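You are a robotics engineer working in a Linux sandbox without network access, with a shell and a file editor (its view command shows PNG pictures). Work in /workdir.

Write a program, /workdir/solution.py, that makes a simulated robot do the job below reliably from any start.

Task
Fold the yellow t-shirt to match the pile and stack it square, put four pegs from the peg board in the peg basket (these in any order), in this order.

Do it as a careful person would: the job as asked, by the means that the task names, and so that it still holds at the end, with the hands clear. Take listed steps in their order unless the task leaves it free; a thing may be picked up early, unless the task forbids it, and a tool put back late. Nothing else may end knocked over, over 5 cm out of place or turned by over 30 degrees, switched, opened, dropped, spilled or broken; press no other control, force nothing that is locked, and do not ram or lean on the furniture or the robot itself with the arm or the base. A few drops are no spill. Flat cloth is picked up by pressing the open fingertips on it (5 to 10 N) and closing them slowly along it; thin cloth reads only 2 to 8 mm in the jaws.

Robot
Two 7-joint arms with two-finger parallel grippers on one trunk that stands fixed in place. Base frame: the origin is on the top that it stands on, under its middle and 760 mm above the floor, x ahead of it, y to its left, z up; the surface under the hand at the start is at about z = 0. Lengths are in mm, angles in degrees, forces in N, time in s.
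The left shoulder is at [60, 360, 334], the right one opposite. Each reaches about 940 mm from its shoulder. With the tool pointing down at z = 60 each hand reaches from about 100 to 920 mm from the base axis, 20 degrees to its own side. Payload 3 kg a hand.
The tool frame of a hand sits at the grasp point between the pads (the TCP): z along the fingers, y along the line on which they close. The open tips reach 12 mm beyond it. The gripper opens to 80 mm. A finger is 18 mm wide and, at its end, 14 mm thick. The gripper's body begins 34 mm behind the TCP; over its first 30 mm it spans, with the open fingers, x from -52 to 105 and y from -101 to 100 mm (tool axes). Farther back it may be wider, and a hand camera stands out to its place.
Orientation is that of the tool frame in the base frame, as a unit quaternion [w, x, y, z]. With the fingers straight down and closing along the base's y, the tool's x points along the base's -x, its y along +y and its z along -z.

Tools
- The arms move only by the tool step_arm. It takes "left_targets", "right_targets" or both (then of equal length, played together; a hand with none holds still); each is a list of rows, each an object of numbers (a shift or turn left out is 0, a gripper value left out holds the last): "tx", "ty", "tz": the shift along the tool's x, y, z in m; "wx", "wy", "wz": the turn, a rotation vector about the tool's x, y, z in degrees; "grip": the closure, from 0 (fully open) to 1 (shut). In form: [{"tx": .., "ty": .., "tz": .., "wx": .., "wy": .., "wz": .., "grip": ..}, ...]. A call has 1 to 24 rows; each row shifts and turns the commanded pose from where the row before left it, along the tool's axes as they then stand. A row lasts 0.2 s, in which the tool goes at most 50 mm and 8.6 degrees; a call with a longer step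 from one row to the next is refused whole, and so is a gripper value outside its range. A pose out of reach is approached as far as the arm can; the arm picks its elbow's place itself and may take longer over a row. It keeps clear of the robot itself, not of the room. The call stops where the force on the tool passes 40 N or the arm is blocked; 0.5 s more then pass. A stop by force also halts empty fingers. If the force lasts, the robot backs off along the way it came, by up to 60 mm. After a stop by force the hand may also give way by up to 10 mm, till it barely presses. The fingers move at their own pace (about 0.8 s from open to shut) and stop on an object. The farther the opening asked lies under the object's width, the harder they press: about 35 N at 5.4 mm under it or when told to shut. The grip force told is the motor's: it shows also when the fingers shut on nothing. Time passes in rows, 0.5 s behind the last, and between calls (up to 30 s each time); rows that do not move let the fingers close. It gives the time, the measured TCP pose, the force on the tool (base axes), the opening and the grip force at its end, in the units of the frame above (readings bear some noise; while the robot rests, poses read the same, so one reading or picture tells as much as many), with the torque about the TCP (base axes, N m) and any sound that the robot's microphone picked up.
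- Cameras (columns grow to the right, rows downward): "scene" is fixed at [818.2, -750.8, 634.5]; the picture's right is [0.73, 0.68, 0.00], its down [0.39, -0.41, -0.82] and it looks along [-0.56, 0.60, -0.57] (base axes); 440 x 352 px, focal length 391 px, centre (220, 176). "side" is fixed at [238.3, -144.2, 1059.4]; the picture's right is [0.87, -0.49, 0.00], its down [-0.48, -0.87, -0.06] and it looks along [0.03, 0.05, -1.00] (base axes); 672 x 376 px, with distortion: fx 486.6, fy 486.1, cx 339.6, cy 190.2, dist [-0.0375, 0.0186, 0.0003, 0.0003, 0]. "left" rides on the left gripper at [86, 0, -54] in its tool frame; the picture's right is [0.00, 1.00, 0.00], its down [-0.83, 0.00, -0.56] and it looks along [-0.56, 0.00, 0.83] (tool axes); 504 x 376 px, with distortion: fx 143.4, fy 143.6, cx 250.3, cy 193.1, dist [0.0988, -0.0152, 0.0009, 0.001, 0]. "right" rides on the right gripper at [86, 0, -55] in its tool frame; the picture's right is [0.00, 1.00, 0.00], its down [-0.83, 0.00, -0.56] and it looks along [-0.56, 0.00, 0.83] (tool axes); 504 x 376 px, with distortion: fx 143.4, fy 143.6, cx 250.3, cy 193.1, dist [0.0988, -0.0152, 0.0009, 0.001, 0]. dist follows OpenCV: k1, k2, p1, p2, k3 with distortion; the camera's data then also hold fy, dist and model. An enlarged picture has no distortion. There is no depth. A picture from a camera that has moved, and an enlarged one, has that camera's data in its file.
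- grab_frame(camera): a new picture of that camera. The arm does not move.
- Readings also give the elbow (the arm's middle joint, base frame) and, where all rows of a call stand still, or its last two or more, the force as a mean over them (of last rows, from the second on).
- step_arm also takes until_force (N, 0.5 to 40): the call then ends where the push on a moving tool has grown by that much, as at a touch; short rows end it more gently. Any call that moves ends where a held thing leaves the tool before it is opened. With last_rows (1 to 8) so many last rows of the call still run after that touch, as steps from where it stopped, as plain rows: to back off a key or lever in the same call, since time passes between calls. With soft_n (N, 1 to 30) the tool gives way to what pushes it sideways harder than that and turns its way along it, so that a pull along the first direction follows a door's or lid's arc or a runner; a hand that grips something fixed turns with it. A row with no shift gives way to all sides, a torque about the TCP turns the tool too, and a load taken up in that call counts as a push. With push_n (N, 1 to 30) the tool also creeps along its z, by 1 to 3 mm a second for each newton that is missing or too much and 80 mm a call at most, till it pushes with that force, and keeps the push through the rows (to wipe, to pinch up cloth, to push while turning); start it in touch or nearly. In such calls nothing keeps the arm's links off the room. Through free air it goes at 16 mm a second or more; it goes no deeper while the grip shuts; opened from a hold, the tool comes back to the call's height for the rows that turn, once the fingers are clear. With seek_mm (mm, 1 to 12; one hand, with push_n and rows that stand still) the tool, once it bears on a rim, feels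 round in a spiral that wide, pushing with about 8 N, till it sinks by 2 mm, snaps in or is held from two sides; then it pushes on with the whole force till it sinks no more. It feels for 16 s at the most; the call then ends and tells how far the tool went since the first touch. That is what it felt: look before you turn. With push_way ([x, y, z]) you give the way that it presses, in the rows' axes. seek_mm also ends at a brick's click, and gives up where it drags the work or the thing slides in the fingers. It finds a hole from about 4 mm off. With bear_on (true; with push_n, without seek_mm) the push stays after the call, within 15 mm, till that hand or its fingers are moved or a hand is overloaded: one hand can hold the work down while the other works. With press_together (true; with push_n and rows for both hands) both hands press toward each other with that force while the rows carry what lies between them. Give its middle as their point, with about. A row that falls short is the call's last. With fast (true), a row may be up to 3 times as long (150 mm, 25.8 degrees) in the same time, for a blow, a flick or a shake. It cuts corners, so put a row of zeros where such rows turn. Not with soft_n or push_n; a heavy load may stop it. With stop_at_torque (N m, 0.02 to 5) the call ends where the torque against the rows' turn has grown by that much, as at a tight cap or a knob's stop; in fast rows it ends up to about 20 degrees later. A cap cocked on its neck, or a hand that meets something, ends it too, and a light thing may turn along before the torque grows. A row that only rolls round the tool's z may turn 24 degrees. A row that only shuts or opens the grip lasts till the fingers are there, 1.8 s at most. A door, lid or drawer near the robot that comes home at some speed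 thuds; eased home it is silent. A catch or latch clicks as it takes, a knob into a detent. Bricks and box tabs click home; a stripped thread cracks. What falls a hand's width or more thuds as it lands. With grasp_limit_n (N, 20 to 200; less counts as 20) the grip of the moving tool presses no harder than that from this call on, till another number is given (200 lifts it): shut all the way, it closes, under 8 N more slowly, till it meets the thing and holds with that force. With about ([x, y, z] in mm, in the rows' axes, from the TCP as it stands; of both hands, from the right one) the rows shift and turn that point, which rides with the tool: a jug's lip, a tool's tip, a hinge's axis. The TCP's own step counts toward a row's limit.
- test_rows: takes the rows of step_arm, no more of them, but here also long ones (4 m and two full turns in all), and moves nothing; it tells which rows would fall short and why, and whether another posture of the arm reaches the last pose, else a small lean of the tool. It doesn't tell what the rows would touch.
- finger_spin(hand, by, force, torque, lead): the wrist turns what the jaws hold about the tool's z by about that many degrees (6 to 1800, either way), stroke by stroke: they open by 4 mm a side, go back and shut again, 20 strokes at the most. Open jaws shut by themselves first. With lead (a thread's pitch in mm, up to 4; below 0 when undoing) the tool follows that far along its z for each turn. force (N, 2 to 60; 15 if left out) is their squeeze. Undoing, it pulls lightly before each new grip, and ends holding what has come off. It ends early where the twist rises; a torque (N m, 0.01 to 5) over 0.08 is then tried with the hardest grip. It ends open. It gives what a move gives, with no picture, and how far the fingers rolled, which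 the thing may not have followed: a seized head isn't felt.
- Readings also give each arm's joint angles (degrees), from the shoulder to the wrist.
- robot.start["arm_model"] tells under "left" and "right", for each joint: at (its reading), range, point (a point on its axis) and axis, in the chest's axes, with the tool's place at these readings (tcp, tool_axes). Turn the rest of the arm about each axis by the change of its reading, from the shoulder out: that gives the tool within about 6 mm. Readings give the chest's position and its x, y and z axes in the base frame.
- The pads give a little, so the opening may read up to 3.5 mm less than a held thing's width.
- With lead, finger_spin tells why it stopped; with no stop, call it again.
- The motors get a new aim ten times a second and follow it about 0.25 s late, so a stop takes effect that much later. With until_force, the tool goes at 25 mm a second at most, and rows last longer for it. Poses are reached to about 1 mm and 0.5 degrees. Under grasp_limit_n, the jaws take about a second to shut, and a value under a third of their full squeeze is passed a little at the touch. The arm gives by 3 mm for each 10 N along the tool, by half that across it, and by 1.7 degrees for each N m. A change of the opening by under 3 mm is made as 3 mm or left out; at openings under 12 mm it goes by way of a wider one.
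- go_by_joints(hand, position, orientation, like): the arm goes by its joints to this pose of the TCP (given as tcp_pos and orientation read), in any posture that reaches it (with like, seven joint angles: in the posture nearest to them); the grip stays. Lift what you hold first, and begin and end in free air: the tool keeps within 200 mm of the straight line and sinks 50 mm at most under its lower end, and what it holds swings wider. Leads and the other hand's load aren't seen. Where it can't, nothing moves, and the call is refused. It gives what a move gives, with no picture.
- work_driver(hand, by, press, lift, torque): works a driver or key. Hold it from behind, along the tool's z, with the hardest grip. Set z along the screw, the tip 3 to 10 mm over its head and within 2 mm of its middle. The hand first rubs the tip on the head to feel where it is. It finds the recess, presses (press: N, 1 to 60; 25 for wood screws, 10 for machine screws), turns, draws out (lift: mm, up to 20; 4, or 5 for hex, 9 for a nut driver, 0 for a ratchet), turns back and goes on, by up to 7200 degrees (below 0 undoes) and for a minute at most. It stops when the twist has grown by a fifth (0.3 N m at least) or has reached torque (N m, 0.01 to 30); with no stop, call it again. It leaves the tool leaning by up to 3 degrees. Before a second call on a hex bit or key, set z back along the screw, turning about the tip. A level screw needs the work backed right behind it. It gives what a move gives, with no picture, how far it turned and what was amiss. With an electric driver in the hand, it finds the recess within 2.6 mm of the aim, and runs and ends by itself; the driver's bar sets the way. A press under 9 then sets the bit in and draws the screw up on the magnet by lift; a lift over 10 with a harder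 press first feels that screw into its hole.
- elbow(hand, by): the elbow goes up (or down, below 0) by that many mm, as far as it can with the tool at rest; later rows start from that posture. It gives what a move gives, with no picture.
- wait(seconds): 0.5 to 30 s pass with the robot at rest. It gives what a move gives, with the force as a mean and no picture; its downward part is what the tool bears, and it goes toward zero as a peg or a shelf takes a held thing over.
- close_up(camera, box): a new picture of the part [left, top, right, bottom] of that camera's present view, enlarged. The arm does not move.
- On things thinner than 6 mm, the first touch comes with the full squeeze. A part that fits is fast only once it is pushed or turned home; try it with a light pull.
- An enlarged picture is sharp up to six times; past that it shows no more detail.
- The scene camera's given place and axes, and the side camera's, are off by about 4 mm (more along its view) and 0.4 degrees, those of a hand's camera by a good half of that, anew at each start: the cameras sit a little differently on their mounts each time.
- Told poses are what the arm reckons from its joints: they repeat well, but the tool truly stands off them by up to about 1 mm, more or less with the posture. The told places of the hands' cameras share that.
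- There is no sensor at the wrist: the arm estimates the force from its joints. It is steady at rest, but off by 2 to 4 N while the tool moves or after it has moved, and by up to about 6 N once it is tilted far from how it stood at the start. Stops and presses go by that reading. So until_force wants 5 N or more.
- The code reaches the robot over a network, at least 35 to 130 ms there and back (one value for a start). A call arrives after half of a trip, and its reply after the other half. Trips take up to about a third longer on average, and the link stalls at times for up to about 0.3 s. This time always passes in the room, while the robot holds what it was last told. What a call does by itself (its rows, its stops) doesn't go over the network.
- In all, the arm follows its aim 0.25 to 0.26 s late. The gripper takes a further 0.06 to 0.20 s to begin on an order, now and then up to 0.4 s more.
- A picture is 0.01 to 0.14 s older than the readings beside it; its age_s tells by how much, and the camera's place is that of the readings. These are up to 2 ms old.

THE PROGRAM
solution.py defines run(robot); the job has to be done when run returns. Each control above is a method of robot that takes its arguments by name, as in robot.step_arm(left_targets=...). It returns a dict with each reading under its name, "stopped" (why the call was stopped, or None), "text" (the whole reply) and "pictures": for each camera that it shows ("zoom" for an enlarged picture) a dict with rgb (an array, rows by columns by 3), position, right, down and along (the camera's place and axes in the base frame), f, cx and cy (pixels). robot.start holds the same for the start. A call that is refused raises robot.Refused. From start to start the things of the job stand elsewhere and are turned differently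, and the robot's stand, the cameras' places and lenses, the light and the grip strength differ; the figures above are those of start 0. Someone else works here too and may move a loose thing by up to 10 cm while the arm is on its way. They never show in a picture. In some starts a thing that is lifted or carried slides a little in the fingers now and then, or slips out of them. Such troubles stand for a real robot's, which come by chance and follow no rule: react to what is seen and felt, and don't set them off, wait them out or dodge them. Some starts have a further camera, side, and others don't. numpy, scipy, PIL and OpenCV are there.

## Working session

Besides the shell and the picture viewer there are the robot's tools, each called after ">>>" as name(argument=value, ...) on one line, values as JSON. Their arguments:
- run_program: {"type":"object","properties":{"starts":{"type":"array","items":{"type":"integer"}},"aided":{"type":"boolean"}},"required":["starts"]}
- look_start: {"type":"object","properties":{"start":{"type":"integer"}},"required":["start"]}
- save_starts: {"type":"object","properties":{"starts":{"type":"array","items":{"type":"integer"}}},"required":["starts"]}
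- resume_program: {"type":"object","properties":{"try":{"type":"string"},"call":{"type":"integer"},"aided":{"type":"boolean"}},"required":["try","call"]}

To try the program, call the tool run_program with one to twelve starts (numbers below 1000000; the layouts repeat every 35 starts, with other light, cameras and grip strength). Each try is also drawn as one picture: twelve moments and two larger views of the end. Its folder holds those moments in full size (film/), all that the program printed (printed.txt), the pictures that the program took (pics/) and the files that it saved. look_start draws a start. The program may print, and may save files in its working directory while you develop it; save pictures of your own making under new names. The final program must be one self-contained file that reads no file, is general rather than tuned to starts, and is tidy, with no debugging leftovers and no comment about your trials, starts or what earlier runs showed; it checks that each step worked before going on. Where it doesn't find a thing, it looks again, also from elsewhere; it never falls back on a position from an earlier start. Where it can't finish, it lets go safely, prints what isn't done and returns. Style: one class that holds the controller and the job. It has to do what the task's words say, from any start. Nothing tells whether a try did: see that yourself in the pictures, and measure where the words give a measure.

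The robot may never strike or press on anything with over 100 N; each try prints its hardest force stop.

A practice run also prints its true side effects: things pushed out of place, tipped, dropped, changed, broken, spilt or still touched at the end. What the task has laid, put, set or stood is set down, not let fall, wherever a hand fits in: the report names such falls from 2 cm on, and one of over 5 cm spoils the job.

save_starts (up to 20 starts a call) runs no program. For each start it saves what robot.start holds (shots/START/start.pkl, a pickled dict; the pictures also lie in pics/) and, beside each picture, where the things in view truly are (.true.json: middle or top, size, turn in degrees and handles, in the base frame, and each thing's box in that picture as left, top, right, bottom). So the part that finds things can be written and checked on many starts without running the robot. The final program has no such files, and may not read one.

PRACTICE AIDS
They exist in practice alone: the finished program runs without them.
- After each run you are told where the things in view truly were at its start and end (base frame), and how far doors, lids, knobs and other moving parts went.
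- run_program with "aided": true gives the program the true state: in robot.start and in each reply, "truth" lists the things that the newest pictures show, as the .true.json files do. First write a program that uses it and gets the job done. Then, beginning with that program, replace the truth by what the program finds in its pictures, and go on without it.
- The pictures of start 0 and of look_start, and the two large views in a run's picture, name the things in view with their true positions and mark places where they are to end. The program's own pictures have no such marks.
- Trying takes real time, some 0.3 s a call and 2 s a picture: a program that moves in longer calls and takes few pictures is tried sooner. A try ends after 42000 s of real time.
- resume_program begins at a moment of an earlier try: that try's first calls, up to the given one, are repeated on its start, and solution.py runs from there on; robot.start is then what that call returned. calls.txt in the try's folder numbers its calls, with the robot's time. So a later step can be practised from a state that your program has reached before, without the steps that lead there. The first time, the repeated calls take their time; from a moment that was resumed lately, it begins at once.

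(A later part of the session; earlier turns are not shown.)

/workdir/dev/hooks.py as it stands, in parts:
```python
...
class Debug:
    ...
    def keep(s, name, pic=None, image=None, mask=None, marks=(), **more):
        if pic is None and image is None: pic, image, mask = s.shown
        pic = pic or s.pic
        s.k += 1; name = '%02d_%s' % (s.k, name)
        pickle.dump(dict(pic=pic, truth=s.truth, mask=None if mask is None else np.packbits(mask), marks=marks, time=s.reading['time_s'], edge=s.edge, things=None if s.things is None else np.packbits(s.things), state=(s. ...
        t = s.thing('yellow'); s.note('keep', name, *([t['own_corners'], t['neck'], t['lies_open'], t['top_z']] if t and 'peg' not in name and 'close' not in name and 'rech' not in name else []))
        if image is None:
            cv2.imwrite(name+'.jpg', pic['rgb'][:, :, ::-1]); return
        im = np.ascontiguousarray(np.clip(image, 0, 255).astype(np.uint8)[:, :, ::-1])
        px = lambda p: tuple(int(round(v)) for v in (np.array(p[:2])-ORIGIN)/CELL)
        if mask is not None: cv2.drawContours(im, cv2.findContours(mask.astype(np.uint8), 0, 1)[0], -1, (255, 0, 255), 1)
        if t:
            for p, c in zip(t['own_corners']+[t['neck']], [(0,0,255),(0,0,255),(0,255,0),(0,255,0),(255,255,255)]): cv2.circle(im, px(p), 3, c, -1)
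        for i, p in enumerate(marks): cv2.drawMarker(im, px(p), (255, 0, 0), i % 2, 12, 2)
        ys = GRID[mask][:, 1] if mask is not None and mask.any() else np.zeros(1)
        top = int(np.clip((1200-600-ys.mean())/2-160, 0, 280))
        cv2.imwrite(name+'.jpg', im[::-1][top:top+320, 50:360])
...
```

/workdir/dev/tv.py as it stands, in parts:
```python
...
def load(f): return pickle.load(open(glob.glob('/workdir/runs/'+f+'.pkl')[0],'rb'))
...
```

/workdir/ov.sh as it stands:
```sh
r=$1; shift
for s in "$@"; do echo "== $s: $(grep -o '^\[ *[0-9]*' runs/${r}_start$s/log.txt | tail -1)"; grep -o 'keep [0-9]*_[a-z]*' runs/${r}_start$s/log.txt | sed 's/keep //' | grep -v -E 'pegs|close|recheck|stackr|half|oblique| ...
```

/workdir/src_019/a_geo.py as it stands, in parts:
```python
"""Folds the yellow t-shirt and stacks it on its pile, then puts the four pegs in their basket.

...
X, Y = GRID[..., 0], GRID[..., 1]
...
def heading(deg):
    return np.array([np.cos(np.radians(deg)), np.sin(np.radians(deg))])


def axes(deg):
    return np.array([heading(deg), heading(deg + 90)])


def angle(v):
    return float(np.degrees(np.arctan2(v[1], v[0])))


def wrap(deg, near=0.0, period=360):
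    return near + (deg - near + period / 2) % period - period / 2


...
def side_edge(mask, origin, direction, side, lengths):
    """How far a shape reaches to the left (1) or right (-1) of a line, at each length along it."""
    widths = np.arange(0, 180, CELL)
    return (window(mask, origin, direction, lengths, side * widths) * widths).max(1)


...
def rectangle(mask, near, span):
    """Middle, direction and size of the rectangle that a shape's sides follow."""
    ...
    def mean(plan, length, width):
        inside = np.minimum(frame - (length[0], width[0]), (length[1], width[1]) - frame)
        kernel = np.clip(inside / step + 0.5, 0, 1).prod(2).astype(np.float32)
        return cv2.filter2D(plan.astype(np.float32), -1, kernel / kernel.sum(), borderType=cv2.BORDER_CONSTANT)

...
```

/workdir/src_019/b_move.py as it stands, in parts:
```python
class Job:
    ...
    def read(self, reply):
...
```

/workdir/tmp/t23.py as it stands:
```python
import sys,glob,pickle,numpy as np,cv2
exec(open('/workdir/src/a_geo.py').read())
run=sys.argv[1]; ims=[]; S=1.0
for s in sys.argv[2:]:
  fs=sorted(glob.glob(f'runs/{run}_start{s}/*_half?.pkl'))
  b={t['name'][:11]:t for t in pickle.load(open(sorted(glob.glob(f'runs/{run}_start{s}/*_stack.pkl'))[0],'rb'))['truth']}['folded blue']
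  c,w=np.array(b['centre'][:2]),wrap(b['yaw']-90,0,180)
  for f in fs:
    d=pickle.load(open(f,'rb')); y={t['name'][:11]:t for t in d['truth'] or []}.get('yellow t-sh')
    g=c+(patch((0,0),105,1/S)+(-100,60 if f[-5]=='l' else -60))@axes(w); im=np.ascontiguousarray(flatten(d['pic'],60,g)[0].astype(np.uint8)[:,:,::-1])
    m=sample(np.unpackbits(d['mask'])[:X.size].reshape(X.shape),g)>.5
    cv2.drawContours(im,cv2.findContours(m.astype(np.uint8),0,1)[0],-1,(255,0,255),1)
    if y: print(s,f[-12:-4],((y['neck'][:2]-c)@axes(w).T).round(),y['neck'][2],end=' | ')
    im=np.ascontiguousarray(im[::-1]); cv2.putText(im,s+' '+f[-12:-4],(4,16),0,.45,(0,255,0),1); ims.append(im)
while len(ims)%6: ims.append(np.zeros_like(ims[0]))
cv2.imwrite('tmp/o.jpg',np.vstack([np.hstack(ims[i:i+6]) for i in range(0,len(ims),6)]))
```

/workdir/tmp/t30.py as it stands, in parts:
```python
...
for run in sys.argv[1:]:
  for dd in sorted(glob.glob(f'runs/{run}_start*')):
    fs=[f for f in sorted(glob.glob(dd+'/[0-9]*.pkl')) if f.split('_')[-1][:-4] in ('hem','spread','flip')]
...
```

View /workdir/tmp/o.jpg

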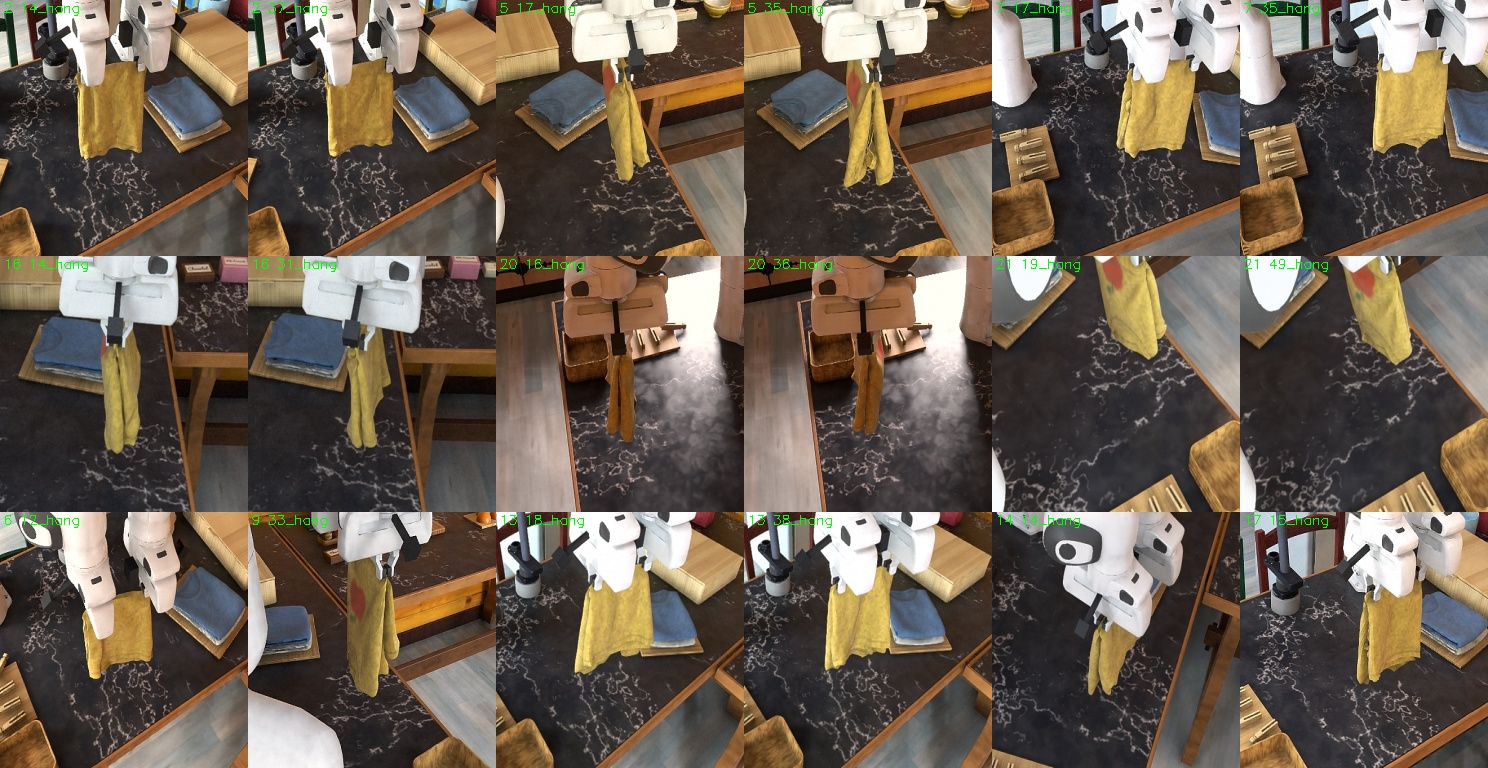

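```bash
cd /workdir; cat > tmp/t31.py <<'E'
import sys,glob,pickle,numpy as np,cv2,re
exec(open('/workdir/src/a_geo.py').read())
L=lambda f:pickle.load(open(f,'rb'))
T=lambda d,n:{t['name'][:11]:t for t in d['truth'] or []}.get(n)
print('run  | packet neck-spot | hang: neck ahead, below | H near | half neck x,z | end neck x z | far corners | top')
for run in sys.argv[1:]:
  for dd in sorted(glob.glob(f'runs/{run}_start*')):
    log=open(dd+'/log.txt').read()
    for f in sorted(glob.glob(dd+'/*_stack.pkl')):
        k=int(f.split('/')[-1][:2]); 
        g=lambda n:[x for x in sorted(glob.glob(dd+f'/*_{n}.pkl')) if int(x.split('/')[-1][:2])<k][-1]
        try: d=L(f); h=L(g('hang')); hl=L(g('halfl'))
        except IndexError: continue
        b=T(d,'folded blue'); 
        if not b: continue
        c,w=np.array(b['centre'][:2]),wrap(b['yaw']-90,0,180)
        F=lambda p:(np.array(p[:2])-c)@axes(w).T
        pre=log[:log.index('keep %02d_stack'%k)]
        m=re.findall(r'lean (\d+) low ([\d.]+) hangs \[([\d.]+), ([\d.]+)\] near ([-\d.]+)',pre)
        if not m: continue
        m=[float(x) for x in m[-1]]
        l,r=h['pose']['left'][0],h['pose']['right'][0]; mid=(l+r)/2; fw=angle(l-r)-90
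        y=T(h,'yellow t-sh'); yh=T(hl,'yellow t-sh'); ye=T(d,'yellow t-sh')
        if not(y and yh and ye): continue
        nk=np.array(y['neck']); hem=np.array(y['own_corners'][:2]).mean(0)
        C=np.array([F(p) for p in ye['corners']]); xs=np.sort(C[:,0])
        hm=(hl['pose']['left'][0]+hl['pose']['right'][0])/2
        print(run,dd[14:].rjust(2),k,'| hang neck ahead %4.0f below %4.0f (model %3.0f, diff %3.0f) hem ahead %3.0f below %3.0f| lean %2.0f near %4.0f | half hand %4.0f neck %4.0f z%3.0f | end neck %4.0f z%3.0f near %4.0f far %4.0f len %3.0f top %3.0f'%((nk-mid)[:2]@heading(fw),(mid-nk)[2],(m[2]+m[3])/2,(mid-nk)[2]-(m[2]+m[3])/2,(hem-mid)[:2]@heading(fw),(mid-hem)[2],m[0],m[4],F(hm)[0],F(yh['neck'])[0],yh['neck'][2],F(ye['neck'])[0],ye['neck'][2],xs[:2].mean(),xs[2:].mean(),xs[2:].mean()-F(ye['neck'])[0],ye['top_z']))
E
python3 tmp/t31.py 017 018 019; python3 tmp/t23.py 019 2 5 7 16 20 21 6 9 13 14 17 >/dev/null
```

```text
run  | packet neck-spot | hang: neck ahead, below | H near | half neck x,z | end neck x z | far corners | top
018  0 13 | hang neck ahead  -11 below  236 (model 234, diff   2) hem ahead  19 below 166| lean 35 near -105 | half hand    3 neck -118 z 16 | end neck -113 z 54 near -105 far  118 len 232 top  92
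018  1 12 | hang neck ahead  -17 below  233 (model 243, diff -10) hem ahead   8 below 186| lean 15 near -109 | half hand    2 neck -130 z 18 | end neck -117 z 49 near -111 far  107 len 224 top  95
018 10 19 | hang neck ahead  -16 below  252 (model 258, diff  -6) hem ahead  32 below 171| lean  0 near -117 | half hand    5 neck -132 z 14 | end neck -122 z 45 near -109 far  130 len 252 top  92
018 11 18 | hang neck ahead  -21 below  228 (model 240, diff -12) hem ahead  20 below 180| lean 15 near -108 | half hand    3 neck -121 z 23 | end neck -108 z 53 near  -92 far  113 len 221 top  89
018  2 33 | hang neck ahead  -14 below  219 (model 237, diff -18) hem ahead  14 below 185| lean  5 near -106 | half hand    6 neck -108 z 60 | end neck  -99 z 53 near  -90 far  113 len 211 top 101
018  4 26 | hang neck ahead  -24 below  251 (model 254, diff  -2) hem ahead  11 below 143| lean 30 near -115 | half hand    1 neck -135 z 13 | end neck -123 z 31 near -109 far  109 len 232 top  92
018  4 46 | hang neck ahead  -11 below  271 (model 256, diff  15) hem ahead  28 below 180| lean 25 near -116 | half hand    2 neck -117 z 12 | end neck -126 z 16 near -118 far  107 len 232 top  89
018  5 17 | hang neck ahead  -31 below  231 (model 243, diff -13) hem ahead  31 below 173| lean  0 near -110 | half hand    2 neck -129 z 36 | end neck -113 z 53 near -104 far  108 len 221 top  98
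018  6 14 | hang neck ahead  -27 below  228 (model 238, diff -10) hem ahead  23 below 181| lean  5 near -107 | half hand    3 neck -132 z 26 | end neck -111 z 53 near -109 far  106 len 216 top  96
018  6 32 | hang neck ahead  -25 below  254 (model 252, diff   1) hem ahead  41 below 168| lean  0 near -114 | half hand    4 neck -136 z 12 | end neck -129 z 39 near  -99 far  127 len 256 top  96
018  7 15 | hang neck ahead  -29 below  242 (model 239, diff   3) hem ahead  35 below 171| lean  0 near -108 | half hand    4 neck -134 z 13 | end neck -123 z 44 near -105 far  108 len 231 top  96
018  7 34 | hang neck ahead  -18 below  232 (model 233, diff  -1) hem ahead  38 below 176| lean  0 near -105 | half hand    0 neck -125 z 27 | end neck -120 z 45 near  -93 far  101 len 221 top 100
018  8 13 | hang neck ahead  -14 below  231 (model 241, diff  -9) hem ahead  23 below 192| lean 10 near -108 | half hand    3 neck -126 z 38 | end neck -114 z 52 near  -97 far  110 len 224 top  99
018  9 15 | hang neck ahead  -38 below  239 (model 238, diff   1) hem ahead  41 below 170| lean 45 near -107 | half hand    3 neck -141 z 14 | end neck -130 z 47 near  -91 far   96 len 226 top  99
018  9 37 | hang neck ahead  -38 below  260 (model 257, diff   3) hem ahead  32 below 155| lean 45 near -117 | half hand    3 neck -121 z 12 | end neck -128 z 29 near -101 far  119 len 246 top  92
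019 13 21 | hang neck ahead  -23 below  261 (model 254, diff   7) hem ahead  23 below 188| lean  0 near -115 | half hand    2 neck -122 z 12 | end neck -122 z 18 near -132 far  103 len 225 top  89
019 14 17 | hang neck ahead  -22 below  230 (model 232, diff  -2) hem ahead  19 below 182| lean  5 near -104 | half hand   -0 neck -122 z 24 | end neck -117 z 51 near -101 far  105 len 222 top  95
019 16 17 | hang neck ahead    5 below  227 (model 240, diff -14) hem ahead  33 below 177| lean 10 near -108 | half hand    2 neck -101 z 53 | end neck  -91 z 53 near  -73 far  124 len 216 top 100
019 16 34 | hang neck ahead    2 below  206 (model 236, diff -30) hem ahead  24 below 184| lean 10 near -106 | half hand    1 neck  -89 z 53 | end neck  -79 z 53 near  -63 far  126 len 205 top  95
019 17 18 | hang neck ahead  -26 below  221 (model 236, diff -15) hem ahead   9 below 190| lean 20 near -106 | half hand    1 neck -124 z 31 | end neck -104 z 53 near  -96 far  111 len 215 top  96
019  2 17 | hang neck ahead  -13 below  222 (model 231, diff  -9) hem ahead  31 below 185| lean 10 near -103 | half hand    4 neck -122 z 41 | end neck -102 z 54 near  -97 far  109 len 211 top  98
019  2 40 | hang neck ahead  -22 below  221 (model 228, diff  -8) hem ahead  13 below 187| lean 10 near -102 | half hand    4 neck -118 z 49 | end neck  -99 z 53 near -101 far  117 len 216 top  93
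019 20 19 | hang neck ahead  -19 below  218 (model 235, diff -17) hem ahead  14 below 190| lean  0 near -105 | half hand    3 neck -114 z 53 | end neck -101 z 53 near  -98 far  114 len 215 top  97
019 20 39 | hang neck ahead   -7 below  210 (model 236, diff -26) hem ahead  12 below 189| lean  0 near -106 | half hand    2 neck  -89 z 53 | end neck  -78 z 53 near  -70 far  120 len 198 top 110
019 21 22 | hang neck ahead  -10 below  222 (model 237, diff -15) hem ahead  23 below 192| lean 15 near -107 | half hand    5 neck -112 z 53 | end neck  -90 z 53 near  -99 far  119 len 209 top  90
019 21 52 | hang neck ahead   -1 below  222 (model 237, diff -14) hem ahead  26 below 183| lean 10 near -106 | half hand    5 neck -110 z 53 | end neck  -90 z 53 near  -73 far  125 len 215 top  94
019  5 20 | hang neck ahead    4 below  219 (model 239, diff -20) hem ahead  26 below 185| lean  0 near -108 | half hand    2 neck  -93 z 53 | end neck  -85 z 53 near  -70 far  120 len 205 top 107
019  5 38 | hang neck ahead  -24 below  226 (model 239, diff -13) hem ahead  17 below 199| lean  0 near -107 | half hand    1 neck -115 z 52 | end neck -108 z 54 near -111 far  107 len 215 top  98
019  6 15 | hang neck ahead  -33 below  238 (model 244, diff  -6) hem ahead  18 below 186| lean  0 near -110 | half hand    3 neck -126 z 16 | end neck -121 z 46 near -106 far  115 len 236 top  94
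019  7 20 | hang neck ahead   -1 below  213 (model 224, diff -12) hem ahead  10 below 194| lean  0 near -100 | half hand    2 neck  -94 z 53 | end neck  -80 z 53 near  -70 far  111 len 191 top 109
019  7 38 | hang neck ahead   -4 below  224 (model 242, diff -19) hem ahead  20 below 183| lean  0 near -109 | half hand    3 neck  -95 z 53 | end neck  -93 z 54 near  -87 far  119 len 212 top 101
019  9 36 | hang neck ahead  -32 below  251 (model 250, diff   1) hem ahead  15 below 182| lean 45 near -113 | half hand    2 neck -125 z 12 | end neck -123 z 36 near -113 far  109 len 232 top  96
```

View /workdir/tmp/o.jpg

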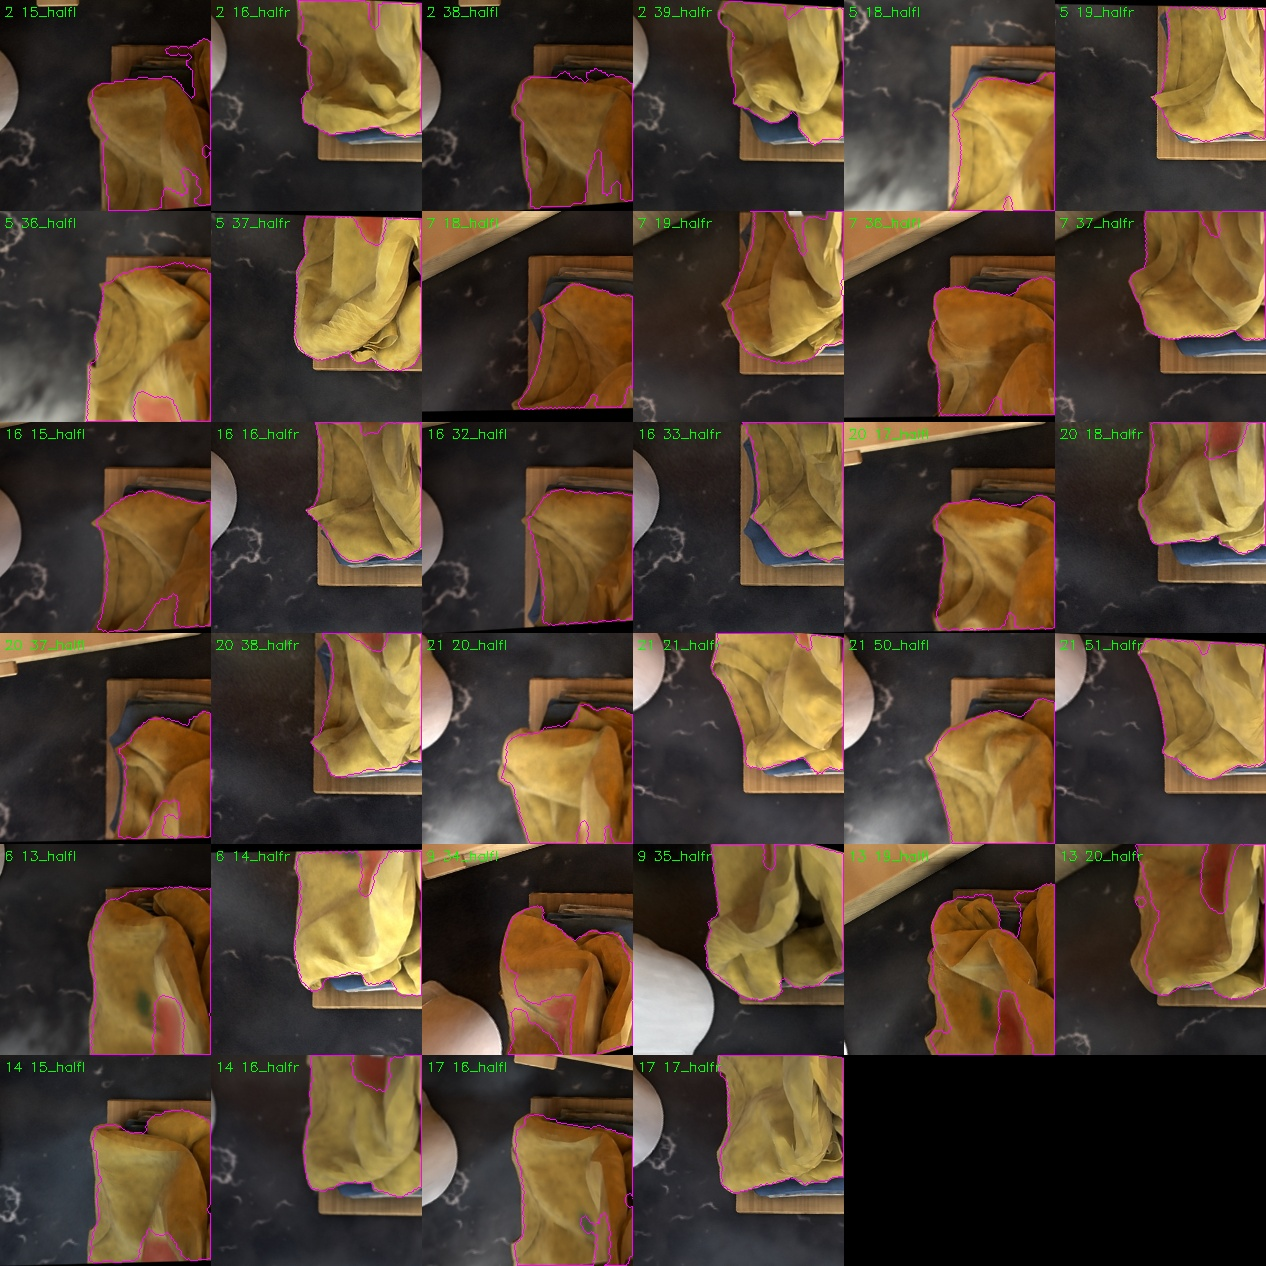

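```bash
cd /workdir; cat > tmp/t32.py <<'E'
import sys,glob,pickle,numpy as np,cv2,re
exec(open('/workdir/src/a_geo.py').read())
L=lambda f:pickle.load(open(f,'rb'))
T=lambda d,n:{t['name'][:11]:t for t in d['truth'] or []}.get(n)
for run in sys.argv[1:]:
  for dd in sorted(glob.glob(f'runs/{run}_start*')):
    log=open(dd+'/log.txt').read()
    for f in sorted(glob.glob(dd+'/*_stack.pkl')):
        k=int(f.split('/')[-1][:2]); 
        g=lambda n:[x for x in sorted(glob.glob(dd+f'/*_{n}.pkl')) if int(x.split('/')[-1][:2])<k][-1]
        try: d=L(f); h=L(g('hang')); p=L(g('packet')); st=L(g('strip'))
        except IndexError: continue
        b=T(d,'folded blue'); 
        if not b: continue
        c,w=np.array(b['centre'][:2]),wrap(b['yaw']-90,0,180)
        pre=log[:log.index('keep %02d_stack'%k)]
        gw=re.findall(r'lift_packet \d+ L .*? w([\d.]+) .* w([\d.]+) ',pre)[-1]
        def us(d,c,w,n=4):
            y=T(d,'yellow t-sh'); P=np.array(y['own_corners']); u=(P[:,:2]-c)@heading(w+90)
            return ' '.join('%4.0f'%x for x in (u[1],u[0],u[2],u[3])[:n])
        def fr(d):
            m=np.unpackbits(d['mask'])[:X.size].reshape(X.shape)>0; return m,*rectangle(m,0,20)
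        l,r=h['pose']['left'][0],h['pose']['right'][0]
        m,cs,ws,size=fr(st); e=[side_edge(m,cs,ws,s,np.arange(-size[0]/2+20,-size[0]/2+60,2)).mean() for s in (1,-1)]
        try: print(run,dd[14:].rjust(2),k,'| strip hem edges %3.0f %3.0f corners'%tuple(e),us(st,cs,ws,2),'| packet',us(p,*fr(p)[1:3]),'| grip',*gw,'| hang',us(h,(l+r)[:2]/2,angle(l-r)-90),'| end',us(d,c,w))
        except TypeError: pass
E
python3 tmp/t32.py 018 019; grep -B12 -A3 'TROUBLE.*lay_on_pile' runs/019_start4/log.txt runs/019_start13/log.txt | cut -c1-260 | grep -v keep
```

```text
018  0 13 | strip hem edges  86  83 corners   19   -8 | packet   20  -15   77  -32 | grip 5.2 5.9 | hang   37  -46   85  -26 | end   38  -59   85  -28
018  1 12 | strip hem edges  86  83 corners   20  -16 | packet   26  -18   64  -59 | grip 7.8 5.8 | hang   48  -37   64  -61 | end   58  -40   71  -53
018 10 19 | strip hem edges  89  90 corners   25  -24 | packet   33  -34   65  -95 | grip 5.5 4.2 | hang   60  -77   67  -98 | end   81  -75   35  -82
018 11 18 | strip hem edges  73 100 corners    8  -22 | packet   13  -29   49  -39 | grip 5.9 6.7 | hang   23  -43   45  -42 | end   33  -49   51  -38
018  2 33 | strip hem edges  79  90 corners   20  -20 | packet   48  -17   72  -79 | grip 6.2 7.4 | hang   39  -47   58  -87 | end   46  -55   57  -80
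018  4 26 | strip hem edges  40 101 corners   11  -37 | packet    9  -12   30 -117 | grip 5.4 3.9 | hang   16  -78   30 -127 | end   31  -84   54 -121
018  4 46 | strip hem edges  99  78 corners   33   12 | packet   31   -0   52  -48 | grip 2.0 3.2 | hang   88  -44   73  -51 | end   93  -60   87  -59
018  5 17 | strip hem edges  74  81 corners   19  -36 | packet   32  -40   49  -91 | grip 6.0 5.0 | hang   43  -69   37  -97 | end   55  -78   48 -111
018  6 14 | strip hem edges  94  76 corners   33  -10 | packet   22  -42   59 -110 | grip 5.4 7.0 | hang   40  -68   67 -117 | end   49  -78   72 -107
018  6 32 | strip hem edges  88  98 corners   45  -42 | packet   51  -43  107  -72 | grip 4.6 5.9 | hang   82  -58  113  -59 | end   98  -59  104  -54
018  7 15 | strip hem edges  82  88 corners   16  -65 | packet   21  -64   25  -55 | grip 5.0 6.5 | hang   32  -73   24  -62 | end   39  -81   18  -67
018  7 34 | strip hem edges  93  81 corners   44  -37 | packet   39  -49   25 -111 | grip 6.8 4.3 | hang   48  -62   36 -117 | end   42  -73   33 -109
018  8 13 | strip hem edges  87  91 corners   20  -15 | packet   27  -36   27  -33 | grip 4.0 6.6 | hang   48  -45   32  -35 | end   52  -63   34  -32
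018  9 15 | strip hem edges  96  74 corners   77  -43 | packet   63  -60  127  -39 | grip 6.3 1.8 | hang   85  -30  106  -62 | end   93  -45   98  -76
018  9 37 | strip hem edges  85  67 corners   42    2 | packet   18   -9   80  -51 | grip 6.0 5.1 | hang   45  -26   65  -44 | end   61  -33   54  -43
019 13 21 | strip hem edges  88  88 corners   14  -29 | packet   27  -31   26  -51 | grip 2.0 3.0 | hang  106  -77   51  -59 | end  102  -80   59  -71
019 14 17 | strip hem edges  86  86 corners   20   -3 | packet   32  -10   31  -29 | grip 7.4 5.4 | hang   56  -33   33  -34 | end   88  -52   29  -40
019 16 17 | strip hem edges  76  82 corners    9  -18 | packet   18  -25   58  -28 | grip 6.1 5.3 | hang   33  -55   61  -40 | end   57  -63   60  -30
019 16 34 | strip hem edges  87  90 corners   25  -20 | packet   31  -25   29  -40 | grip 6.7 7.0 | hang   42  -34   29  -43 | end   50  -40   27  -43
019 17 18 | strip hem edges  79  87 corners   18  -22 | packet   10  -25   33  -84 | grip 5.4 6.0 | hang   40  -34   44  -80 | end   52  -31   47  -75
019  2 17 | strip hem edges  79  84 corners   21   -3 | packet   42   -4    3  -36 | grip 4.9 7.4 | hang   66  -32   27  -39 | end  110  -41   34  -41
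019  2 40 | strip hem edges  82  83 corners   16   -5 | packet   31  -36   48  -33 | grip 6.2 8.2 | hang   59  -35   55  -24 | end   63  -47   49  -29
019 20 19 | strip hem edges  80  86 corners   18   -8 | packet   25  -11   43  -83 | grip 7.0 7.6 | hang   39  -26   46  -79 | end   45  -29   49  -70
019 20 39 | strip hem edges  81  89 corners   18  -10 | packet   22   -6   40  -36 | grip 6.7 7.6 | hang   29  -33   36  -40 | end   30  -33   25  -36
019 21 22 | strip hem edges  81  85 corners   18  -28 | packet   18  -42   93  -28 | grip 6.4 6.4 | hang   33  -50   85  -27 | end   29  -59   79  -29
019 21 52 | strip hem edges  78  87 corners   28   -3 | packet   32    2   32    5 | grip 5.5 6.4 | hang   41  -11   34    2 | end   48  -22   36   -6
019  5 20 | strip hem edges  86  89 corners   10  -18 | packet   18  -29  -11  -42 | grip 7.0 7.0 | hang   34  -49  -10  -50 | end   38  -59   -9  -58
019  5 38 | strip hem edges  88  92 corners   16  -24 | packet   40  -20   50  -60 | grip 6.5 2.2 | hang   47  -96   56  -87 | end   48 -108   45 -106
019  6 15 | strip hem edges  93  93 corners   32  -33 | packet   35  -41   10  -83 | grip 3.5 7.0 | hang   77  -61   20  -81 | end  105  -68   21  -69
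019  7 20 | strip hem edges  87  77 corners   18    4 | packet   19   -4   -3  -83 | grip 6.1 6.8 | hang   30  -38   -5  -92 | end   30  -48   -8  -97
019  7 38 | strip hem edges  82  84 corners   18  -20 | packet   10  -12   58  -50 | grip 5.8 6.5 | hang   44  -35   63  -58 | end   48  -39   67  -50
019  9 36 | strip hem edges  84  88 corners   23  -16 | packet   57  -20   51  -37 | grip 5.7 3.6 | hang   44  -32   59  -27 | end   44  -70   60  -59
runs/019_start4/log.txt-    shape [470.1, -16.6] -3.0 [224.2, 172.0] out 4.1
runs/019_start4/log.txt-    spots {'left': [[379.9, 60.5], -93.0], 'right': [[373.8, -83.0], 87.0]} sides [72.2, -71.4] ends [-110.0, -108.7] far 118.9 length 228.3
runs/019_start4/log.txt-[8504|653.4] pinch 7 L 380 59 140 (0 1 -0) F -2 0 2 w43.8 g0 j6/63 R 373 -82 141 (1 -1 -1) F 1 -1 -0 w44.3 g0 j-14/91
runs/019_start4/log.txt-    refused left [379.9, 60.5, 140.0]
runs/019_start4/log.txt-[8513|656.8] pinch joints right R 374 -83 140 (-0 0 0) F 2 1 1 w44.3 g0 j0/9
runs/019_start4/log.txt-[8526|658.1] pinch 4 L 380 61 36 (-0 -0 0) F -2 0 -1 w43.8 g0 j26/33 R 374 -83 36 (0 -0 0) F 1 1 1 w44.3 g0 j19/5
runs/019_start4/log.txt-[8602|661.7] pinch {'push_n': 7} 5 L 380 60 25 (-0 1 10) F 1 -2 7 w6.0 g40 j28/30 R 374 -82 26 (-1 -1 9) F 1 1 5 w4.1 g41 j21/4
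runs/019_start4/log.txt-[8679|665.5] lift_packet 9 L 459 56 313 (1 -0 2) F -3 -2 0 w6.0 g40 j-7/26 R 453 -85 313 (1 -1 2) F 1 1 -0 w4.0 g40 j-10/8
runs/019_start4/log.txt-    lean 30 low 42.0 hangs [250.0, 248.6] near -112.7
runs/019_start4/log.txt-[8753|670.3] lay_on_pile 9 L 385 260 314 (-58 165 -0) F -0 -2 0 w6.0 g40 j-32/8 R 407 110 313 (-44 179 -0) F -0 1 0 w3.9 g40 j-50/-90
runs/019_start4/log.txt:    TROUBLE an arm fell short of its goal blaming>fold_shirt>lay_on_pile>go>play
runs/019_start4/log.txt-[8793|672.9] recover 10 L 461 84 69 (-1 -1 1) F -1 -1 0 w6.0 g40 j21/23 R 458 -70 70 (2 0 0) F 0 2 1 w3.9 g40 j-59/-109
runs/019_start4/log.txt-[8814|674.8] recover 1 L 461 85 69 (-0 -1 -0) F -1 0 1 w36.0 g0 j21/23 R 459 -69 70 (-0 -1 -1) F 1 0 1 w35.9 g0 j-59/-108
runs/019_start4/log.txt-    RESULT False
--
runs/019_start13/log.txt-    spots {'left': [[412.0, 40.7], -100.2], 'right': [[385.4, -100.8], 79.8]} sides [73.8, -70.2] ends [-106.3, -107.5] far 119.4 length 226.3
runs/019_start13/log.txt-[7664|546.6] pinch 8 L 410 41 140 (2 -1 0) F 0 1 3 w44.0 g0 j8/33 R 386 -100 140 (-1 -1 -0) F 0 -1 1 w44.0 g0 j-14/91
runs/019_start13/log.txt-[7675|550.7] pinch joints right R 385 -100 140 (-0 -1 0) F 1 -2 1 w44.0 g0 j0/10
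runs/019_start13/log.txt-[7677|551.7] pinch 2 L 412 41 72 (0 -0 0) F 0 -0 2 w44.0 g0 j20/25 R 385 -101 73 (0 0 -1) F 0 -1 1 w44.0 g0 j11/8
runs/019_start13/log.txt-[7696|553.9] feel {'until_force': 5} 8 L 413 41 37 (-1 -0 -1) F 0 0 2 w44.0 g0 j25/20 R 386 -102 35 (-0 1 1) F 1 -0 3 w44.0 g0 j19/5
runs/019_start13/log.txt-[7769|557.8] pinch {'push_n': 7} 5 L 412 41 26 (0 0 11) F 1 -2 5 w4.5 g31 j27/18 R 386 -101 27 (-0 -0 8) F -0 1 6 w6.0 g31 j20/4
runs/019_start13/log.txt-[7813|560.3] lift_packet 9 L 491 27 312 (0 -0 1) F 1 1 0 w4.5 g30 j0/33 R 464 -116 312 (1 0 1) F 1 -2 0 w6.0 g31 j-11/8
runs/019_start13/log.txt-    lean 0 low 42.0 hangs [246.8, 247.9] near -111.7
runs/019_start13/log.txt-[7857|563.0] lay_on_pile 9 L 489 40 313 (-54 328 -2) F 1 -0 1 w4.5 g30 j-1/-5 R 457 -89 312 (-93 331 0) F 0 -2 1 w6.0 g31 j-10/10
runs/019_start13/log.txt-       stopped in row 3 (right hand): the arm was blocked; the commanded pose is now the measured one ['the right forearm leant on something, up to 23 N']
runs/019_start13/log.txt:    TROUBLE stopped in row 3 (right hand): the arm was blocked; the commanded pose is now the measured one blaming>fold_shirt>lay_on_pile>go>play
runs/019_start13/log.txt-[7912|565.6] recover 10 L 460 -2 71 (0 -1 -1) F -1 1 1 w4.5 g31 j24/0 R 459 -136 71 (1 1 -1) F 1 -1 1 w6.0 g31 j16/5
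runs/019_start13/log.txt-[7937|566.8] recover 1 L 460 -2 70 (0 -0 0) F -1 2 1 w36.5 g0 j24/0 R 460 -136 70 (-0 -0 1) F 1 -1 1 w36.0 g0 j16/5
runs/019_start13/log.txt-    RESULT False
```

```bash
cd /workdir; cat dev/kin.py | head -60; grep -E '^(557.8|560.3|563.0) ' runs/019_start13/joints.txt; grep -E '^(661.7|665.5|670.3) ' runs/019_start4/joints.txt; grep -l 'elbow(' dev/*.py src_0*/*.py; for r in 018 019; do for d in runs/${r}_start*; do grep -A3 'lift_packet [0-9]' $d/log.txt | grep -E '^\[' | sed -E 's/^\[[ 0-9]*\|//; s/\([^)]*\) F [-0-9 ]* w[0-9.]* g[0-9]* //g' | tr '\n' ' ' | sed 's/lay_on_pile//g; s/lift_packet/\nLIFT/g' | grep LIFT | sed "s/^/${d:5} /" | cut -c1-130; done; done
```

```text
import numpy as np, pickle
from scipy.spatial.transform import Rotation as Rot
from scipy.optimize import least_squares
M = pickle.load(open('/workdir/shots/0/start.pkl','rb'))['arm_model']
def down(yaw=0.0, pitch=0.0, roll=0.0):
    return Rot.from_euler('ZYX', [yaw, -pitch, roll], degrees=True).as_matrix() @ np.diag([-1.0, 1.0, -1.0])
def rod(a,t):
    K=np.array([[0,-a[2],a[1]],[a[2],0,-a[0]],[-a[1],a[0],0]]); return np.eye(3)+np.sin(t)*K+(1-np.cos(t))*K@K
def fk(h,q):
    m=M[h]; R=np.eye(3); t=np.zeros(3); pts=[]; ax=[]
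    for i in range(7):
        a=np.array(m['axis'][i]); a/=np.linalg.norm(a); p=np.array(m['point'][i]); pts.append(R@p+t+[0,0,334]); ax.append(R@a)
        Q=rod(a,np.radians(q[i]-m['at'][i])); t=t+R@(p-Q@p); R=R@Q
    return R@np.array(m['tcp'])+t+[0,0,334], R@np.array(m['tool_axes']).T, np.array(pts), np.array(ax)
def ik(h,P,R,q0=None,margin=4):
    rg=np.array(M[h]['range']); lo,hi=rg[:,0]+margin,rg[:,1]-margin
    q=np.array(M[h]['at'] if q0 is None else q0,float)
    for it in range(80):
        p,Q,pts,ax=fk(h,q); e=np.r_[(P-p)/300,Rot.from_matrix(R@Q.T).as_rotvec()]
        if np.linalg.norm(e)<2e-3: break
        J=np.vstack([np.cross(ax,p-pts).T/300,ax.T]); free=np.ones(7)
        for _ in range(3):
            Jf=J*free; d=np.degrees(Jf.T@np.linalg.solve(Jf@Jf.T+1e-3*np.eye(6),e))
            bad=((q<=lo)&(d<0))|((q>=hi)&(d>0))
            if not bad.any(): break
            free[bad]=0
        q=np.clip(q+d*min(1,15/np.abs(d).max()),lo,hi)
    return q,np.linalg.norm(e)*300
if __name__=='__main__':
    for z in (15,100,300,560):
        for pitch in (0,-20):
            print('z',z,'pitch',pitch,end=': ')
            for r in (180,210,240,270,300,330,700,750,800,850):
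                u=np.array([.6,.8]); q,e=ik('right',np.r_[np.array([60,-360])+u*r,z],down(53,pitch if r<500 else -pitch))
                print(r,'%d(%d,%d)'%(e,q[3],q[5]),end=' ')
            print()
557.8 [18.9, 27.6, 18.4, 138.5, -29.9, 17.2, -36.1] [31.7, 20.7, 4.5, 150.5, -9.9, 9.1, -34.1]
560.3 [4.3, 0.7, 33.6, 120.9, -0.6, 58.5, -61.9] [22.7, -11.5, 8.3, 134.5, 1.9, 57.1, -50.0]
563.0 [42.2, -1.0, -5.4, 122.7, -0.5, 58.1, -64.0] [23.8, -10.2, 10.2, 133.2, 2.1, 56.9, -45.2]
661.7 [3.3, 28.3, 30.9, 142.9, -50.2, 18.5, -13.4] [34.8, 21.1, 4.6, 149.9, -9.7, 9.2, -38.6]
665.5 [10.4, -7.4, 26.2, 129.3, 3.9, 57.3, -58.3] [26.1, -10.3, 8.6, 133.1, 1.4, 57.5, -53.8]
670.3 [6.0, -32.1, 8.3, 150.9, 9.0, 68.7, -73.9] [163.6, -50.4, -90.8, 104.0, -44.3, 83.0, -13.8]
018_start0 LIFT 9 L 448 100 298 j-11/-2 R 438 -44 299 j-7/15 165.8]  9 L 343 453 299 j-37/-27 R 324 312 298 j40/26 
018_start1 LIFT 9 L 484 19 306 j1/20 R 459 -123 306 j-16/-40 150.3]  9 L 357 364 308 j-47/-32 R 392 226 305 j30/-28 
018_start10 LIFT 9 L 482 74 322 j-7/35 R 465 -70 322 j-7/8 282.6]  9 L 413 447 324 j-38/-33 R 389 304 319 j39/19 
018_start11 LIFT 10 L 467 27 303 j-2/-40 R 441 -114 305 j-15/25 281.6]  8 L 334 332 301 j-56/-36 R 401 206 306 j29/37 
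018_start2 LIFT 9 L 482 14 300 j7/78 R 465 -128 300 j-13/26 587.4]  9 L 376 378 308 j66/127 R 374 235 294 j29/38 
018_start4 LIFT 9 L 441 84 317 j-13/26 R 452 -59 318 j-8/1 452.3]  9 L 327 431 322 j-43/-22 R 363 293 312 j41/11 765.5] 
018_start4 LIFT 9 L 429 98 320 j-16/17 R 452 -44 321 j-6/11 768.1]  8 L 327 430 321 j-43/-18 R 362 293 321 j41/22 
018_start5 LIFT 9 L 475 -4 306 j6/68 R 446 -145 307 j-18/26 264.0]  8 L 380 332 311 j61/131 R 443 204 301 j30/38 
018_start6 LIFT 9 L 468 27 304 j-2/-37 R 460 -115 302 j-12/24 205.4]  9 L 391 383 302 j-50/-44 R 436 248 302 j37/33 528.3] 
018_start6 LIFT 9 L 477 38 316 j-3/-35 R 469 -107 317 j-11/26 531.0]  9 L 384 380 320 j-53/-40 R 430 244 314 j34/35 
018_start7 LIFT 9 L 464 33 303 j-3/44 R 451 -110 304 j-12/0 224.5]  9 L 454 368 303 j-36/-47 R 388 240 302 j26/12 494.4] 
018_start7 LIFT 9 L 493 33 297 j1/38 R 473 -110 297 j-9/17 498.9]  9 L 456 366 294 j53/118 R 393 235 299 j27/28 
018_start8 LIFT 9 L 481 35 305 j-1/19 R 458 -107 303 j-11/3 181.7]  9 L 368 393 305 j-40/-8 R 357 251 305 j26/19 
018_start9 LIFT 10 L 440 86 300 j-11/16 R 428 -57 301 j-10/-13 240.4]  10 L 321 456 300 j-43/-37 R 282 318 305 j33/-1 672.6] 
018_start9 LIFT 9 L 428 133 321 j-19/13 R 441 -9 322 j-4/-5 676.4]  9 L 312 458 324 j-46/-34 R 273 320 320 j33/4 
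019_start13 LIFT 9 L 489 40 318 j11/97 R 468 -101 318 j-11/25 293.3]  9 L 434 369 321 j59/123 R 361 246 315 j28/37 560.3] 
019_start13 LIFT 9 L 491 27 312 j0/33 R 464 -116 312 j-11/8 563.0]  9 L 489 40 313 j-1/-5 R 457 -89 312 j-10/10 
019_start14 LIFT 8 L 476 -13 295 j6/51 R 451 -154 298 j-17/24 215.6]  9 L 392 356 299 j62/125 R 376 215 293 j26/40 
019_start16 LIFT 9 L 460 26 305 j-3/44 R 445 -117 305 j-13/0 196.0]  8 L 360 351 309 j-42/-9 R 328 212 298 j17/18 413.4] 
019_start16 LIFT 9 L 498 13 299 j6/52 R 466 -127 301 j-12/24 416.8]  9 L 365 352 295 j64/128 R 332 212 301 j21/40 
019_start17 LIFT 9 L 476 91 299 j-6/10 R 477 -51 298 j-2/0 215.6]  9 L 336 456 296 j-42/-23 R 360 317 301 j42/11 
019_start2 LIFT 8 L 489 28 295 j1/18 R 460 -112 293 j-10/10 183.2]  9 L 381 376 293 j-36/-5 R 382 233 296 j27/24 531.3] 
019_start2 LIFT 8 L 490 29 293 j2/42 R 459 -113 292 j-10/-1 534.5]  9 L 381 378 286 j-35/-5 R 380 233 298 j25/13 
019_start20 LIFT 10 L 490 26 298 j5/74 R 472 -111 298 j-9/13 249.3]  9 L 420 390 300 j59/122 R 399 253 296 j31/25 503.1] 
019_start20 LIFT 9 L 486 28 299 j1/58 R 464 -111 299 j-10/11 507.2]  9 L 420 388 302 j60/122 R 400 250 298 j30/23 
019_start21 LIFT 9 L 496 89 302 j-3/1 R 499 -56 301 j0/2 311.1]  9 L 340 440 297 j-44/-22 R 383 302 306 j41/13 772.3] 
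019_start21 LIFT 9 L 476 79 300 j-6/21 R 486 -64 298 j-2/1 775.4]  9 L 340 439 302 j-47/-23 R 385 304 300 j42/12 
019_start4 LIFT 9 L 459 56 313 j-7/26 R 453 -85 313 j-10/8 670.3]  9 L 385 260 314 j-32/8 R 407 110 313 j-50/-90 
019_start5 LIFT 9 L 475 24 302 j0/20 R 455 -119 303 j-15/-38 243.6]  8 L 383 333 304 j-42/-20 R 449 204 302 j28/-27 440.9] 
019_start5 LIFT 9 L 487 15 303 j2/20 R 471 -126 303 j-13/-39 444.4]  8 L 383 333 304 j-42/-21 R 447 204 303 j27/-25 
019_start6 LIFT 9 L 480 22 310 j0/18 R 464 -123 308 j-15/-37 156.5]  9 L 386 381 310 j-45/-31 R 434 245 303 j33/-24 
019_start7 LIFT 8 L 488 36 288 j1/32 R 474 -109 289 j-8/19 248.3]  9 L 458 367 291 j52/117 R 397 236 284 j29/29 495.4] 
019_start7 LIFT 9 L 498 33 306 j1/40 R 478 -110 307 j-8/17 499.2]  9 L 452 370 306 j55/119 R 385 240 305 j28/29 
019_start9 LIFT 9 L 455 100 315 j-13/28 R 450 -42 315 j-6/0 815.3]  10 L 316 457 315 j-45/-37 R 276 319 312 j33/12 
```

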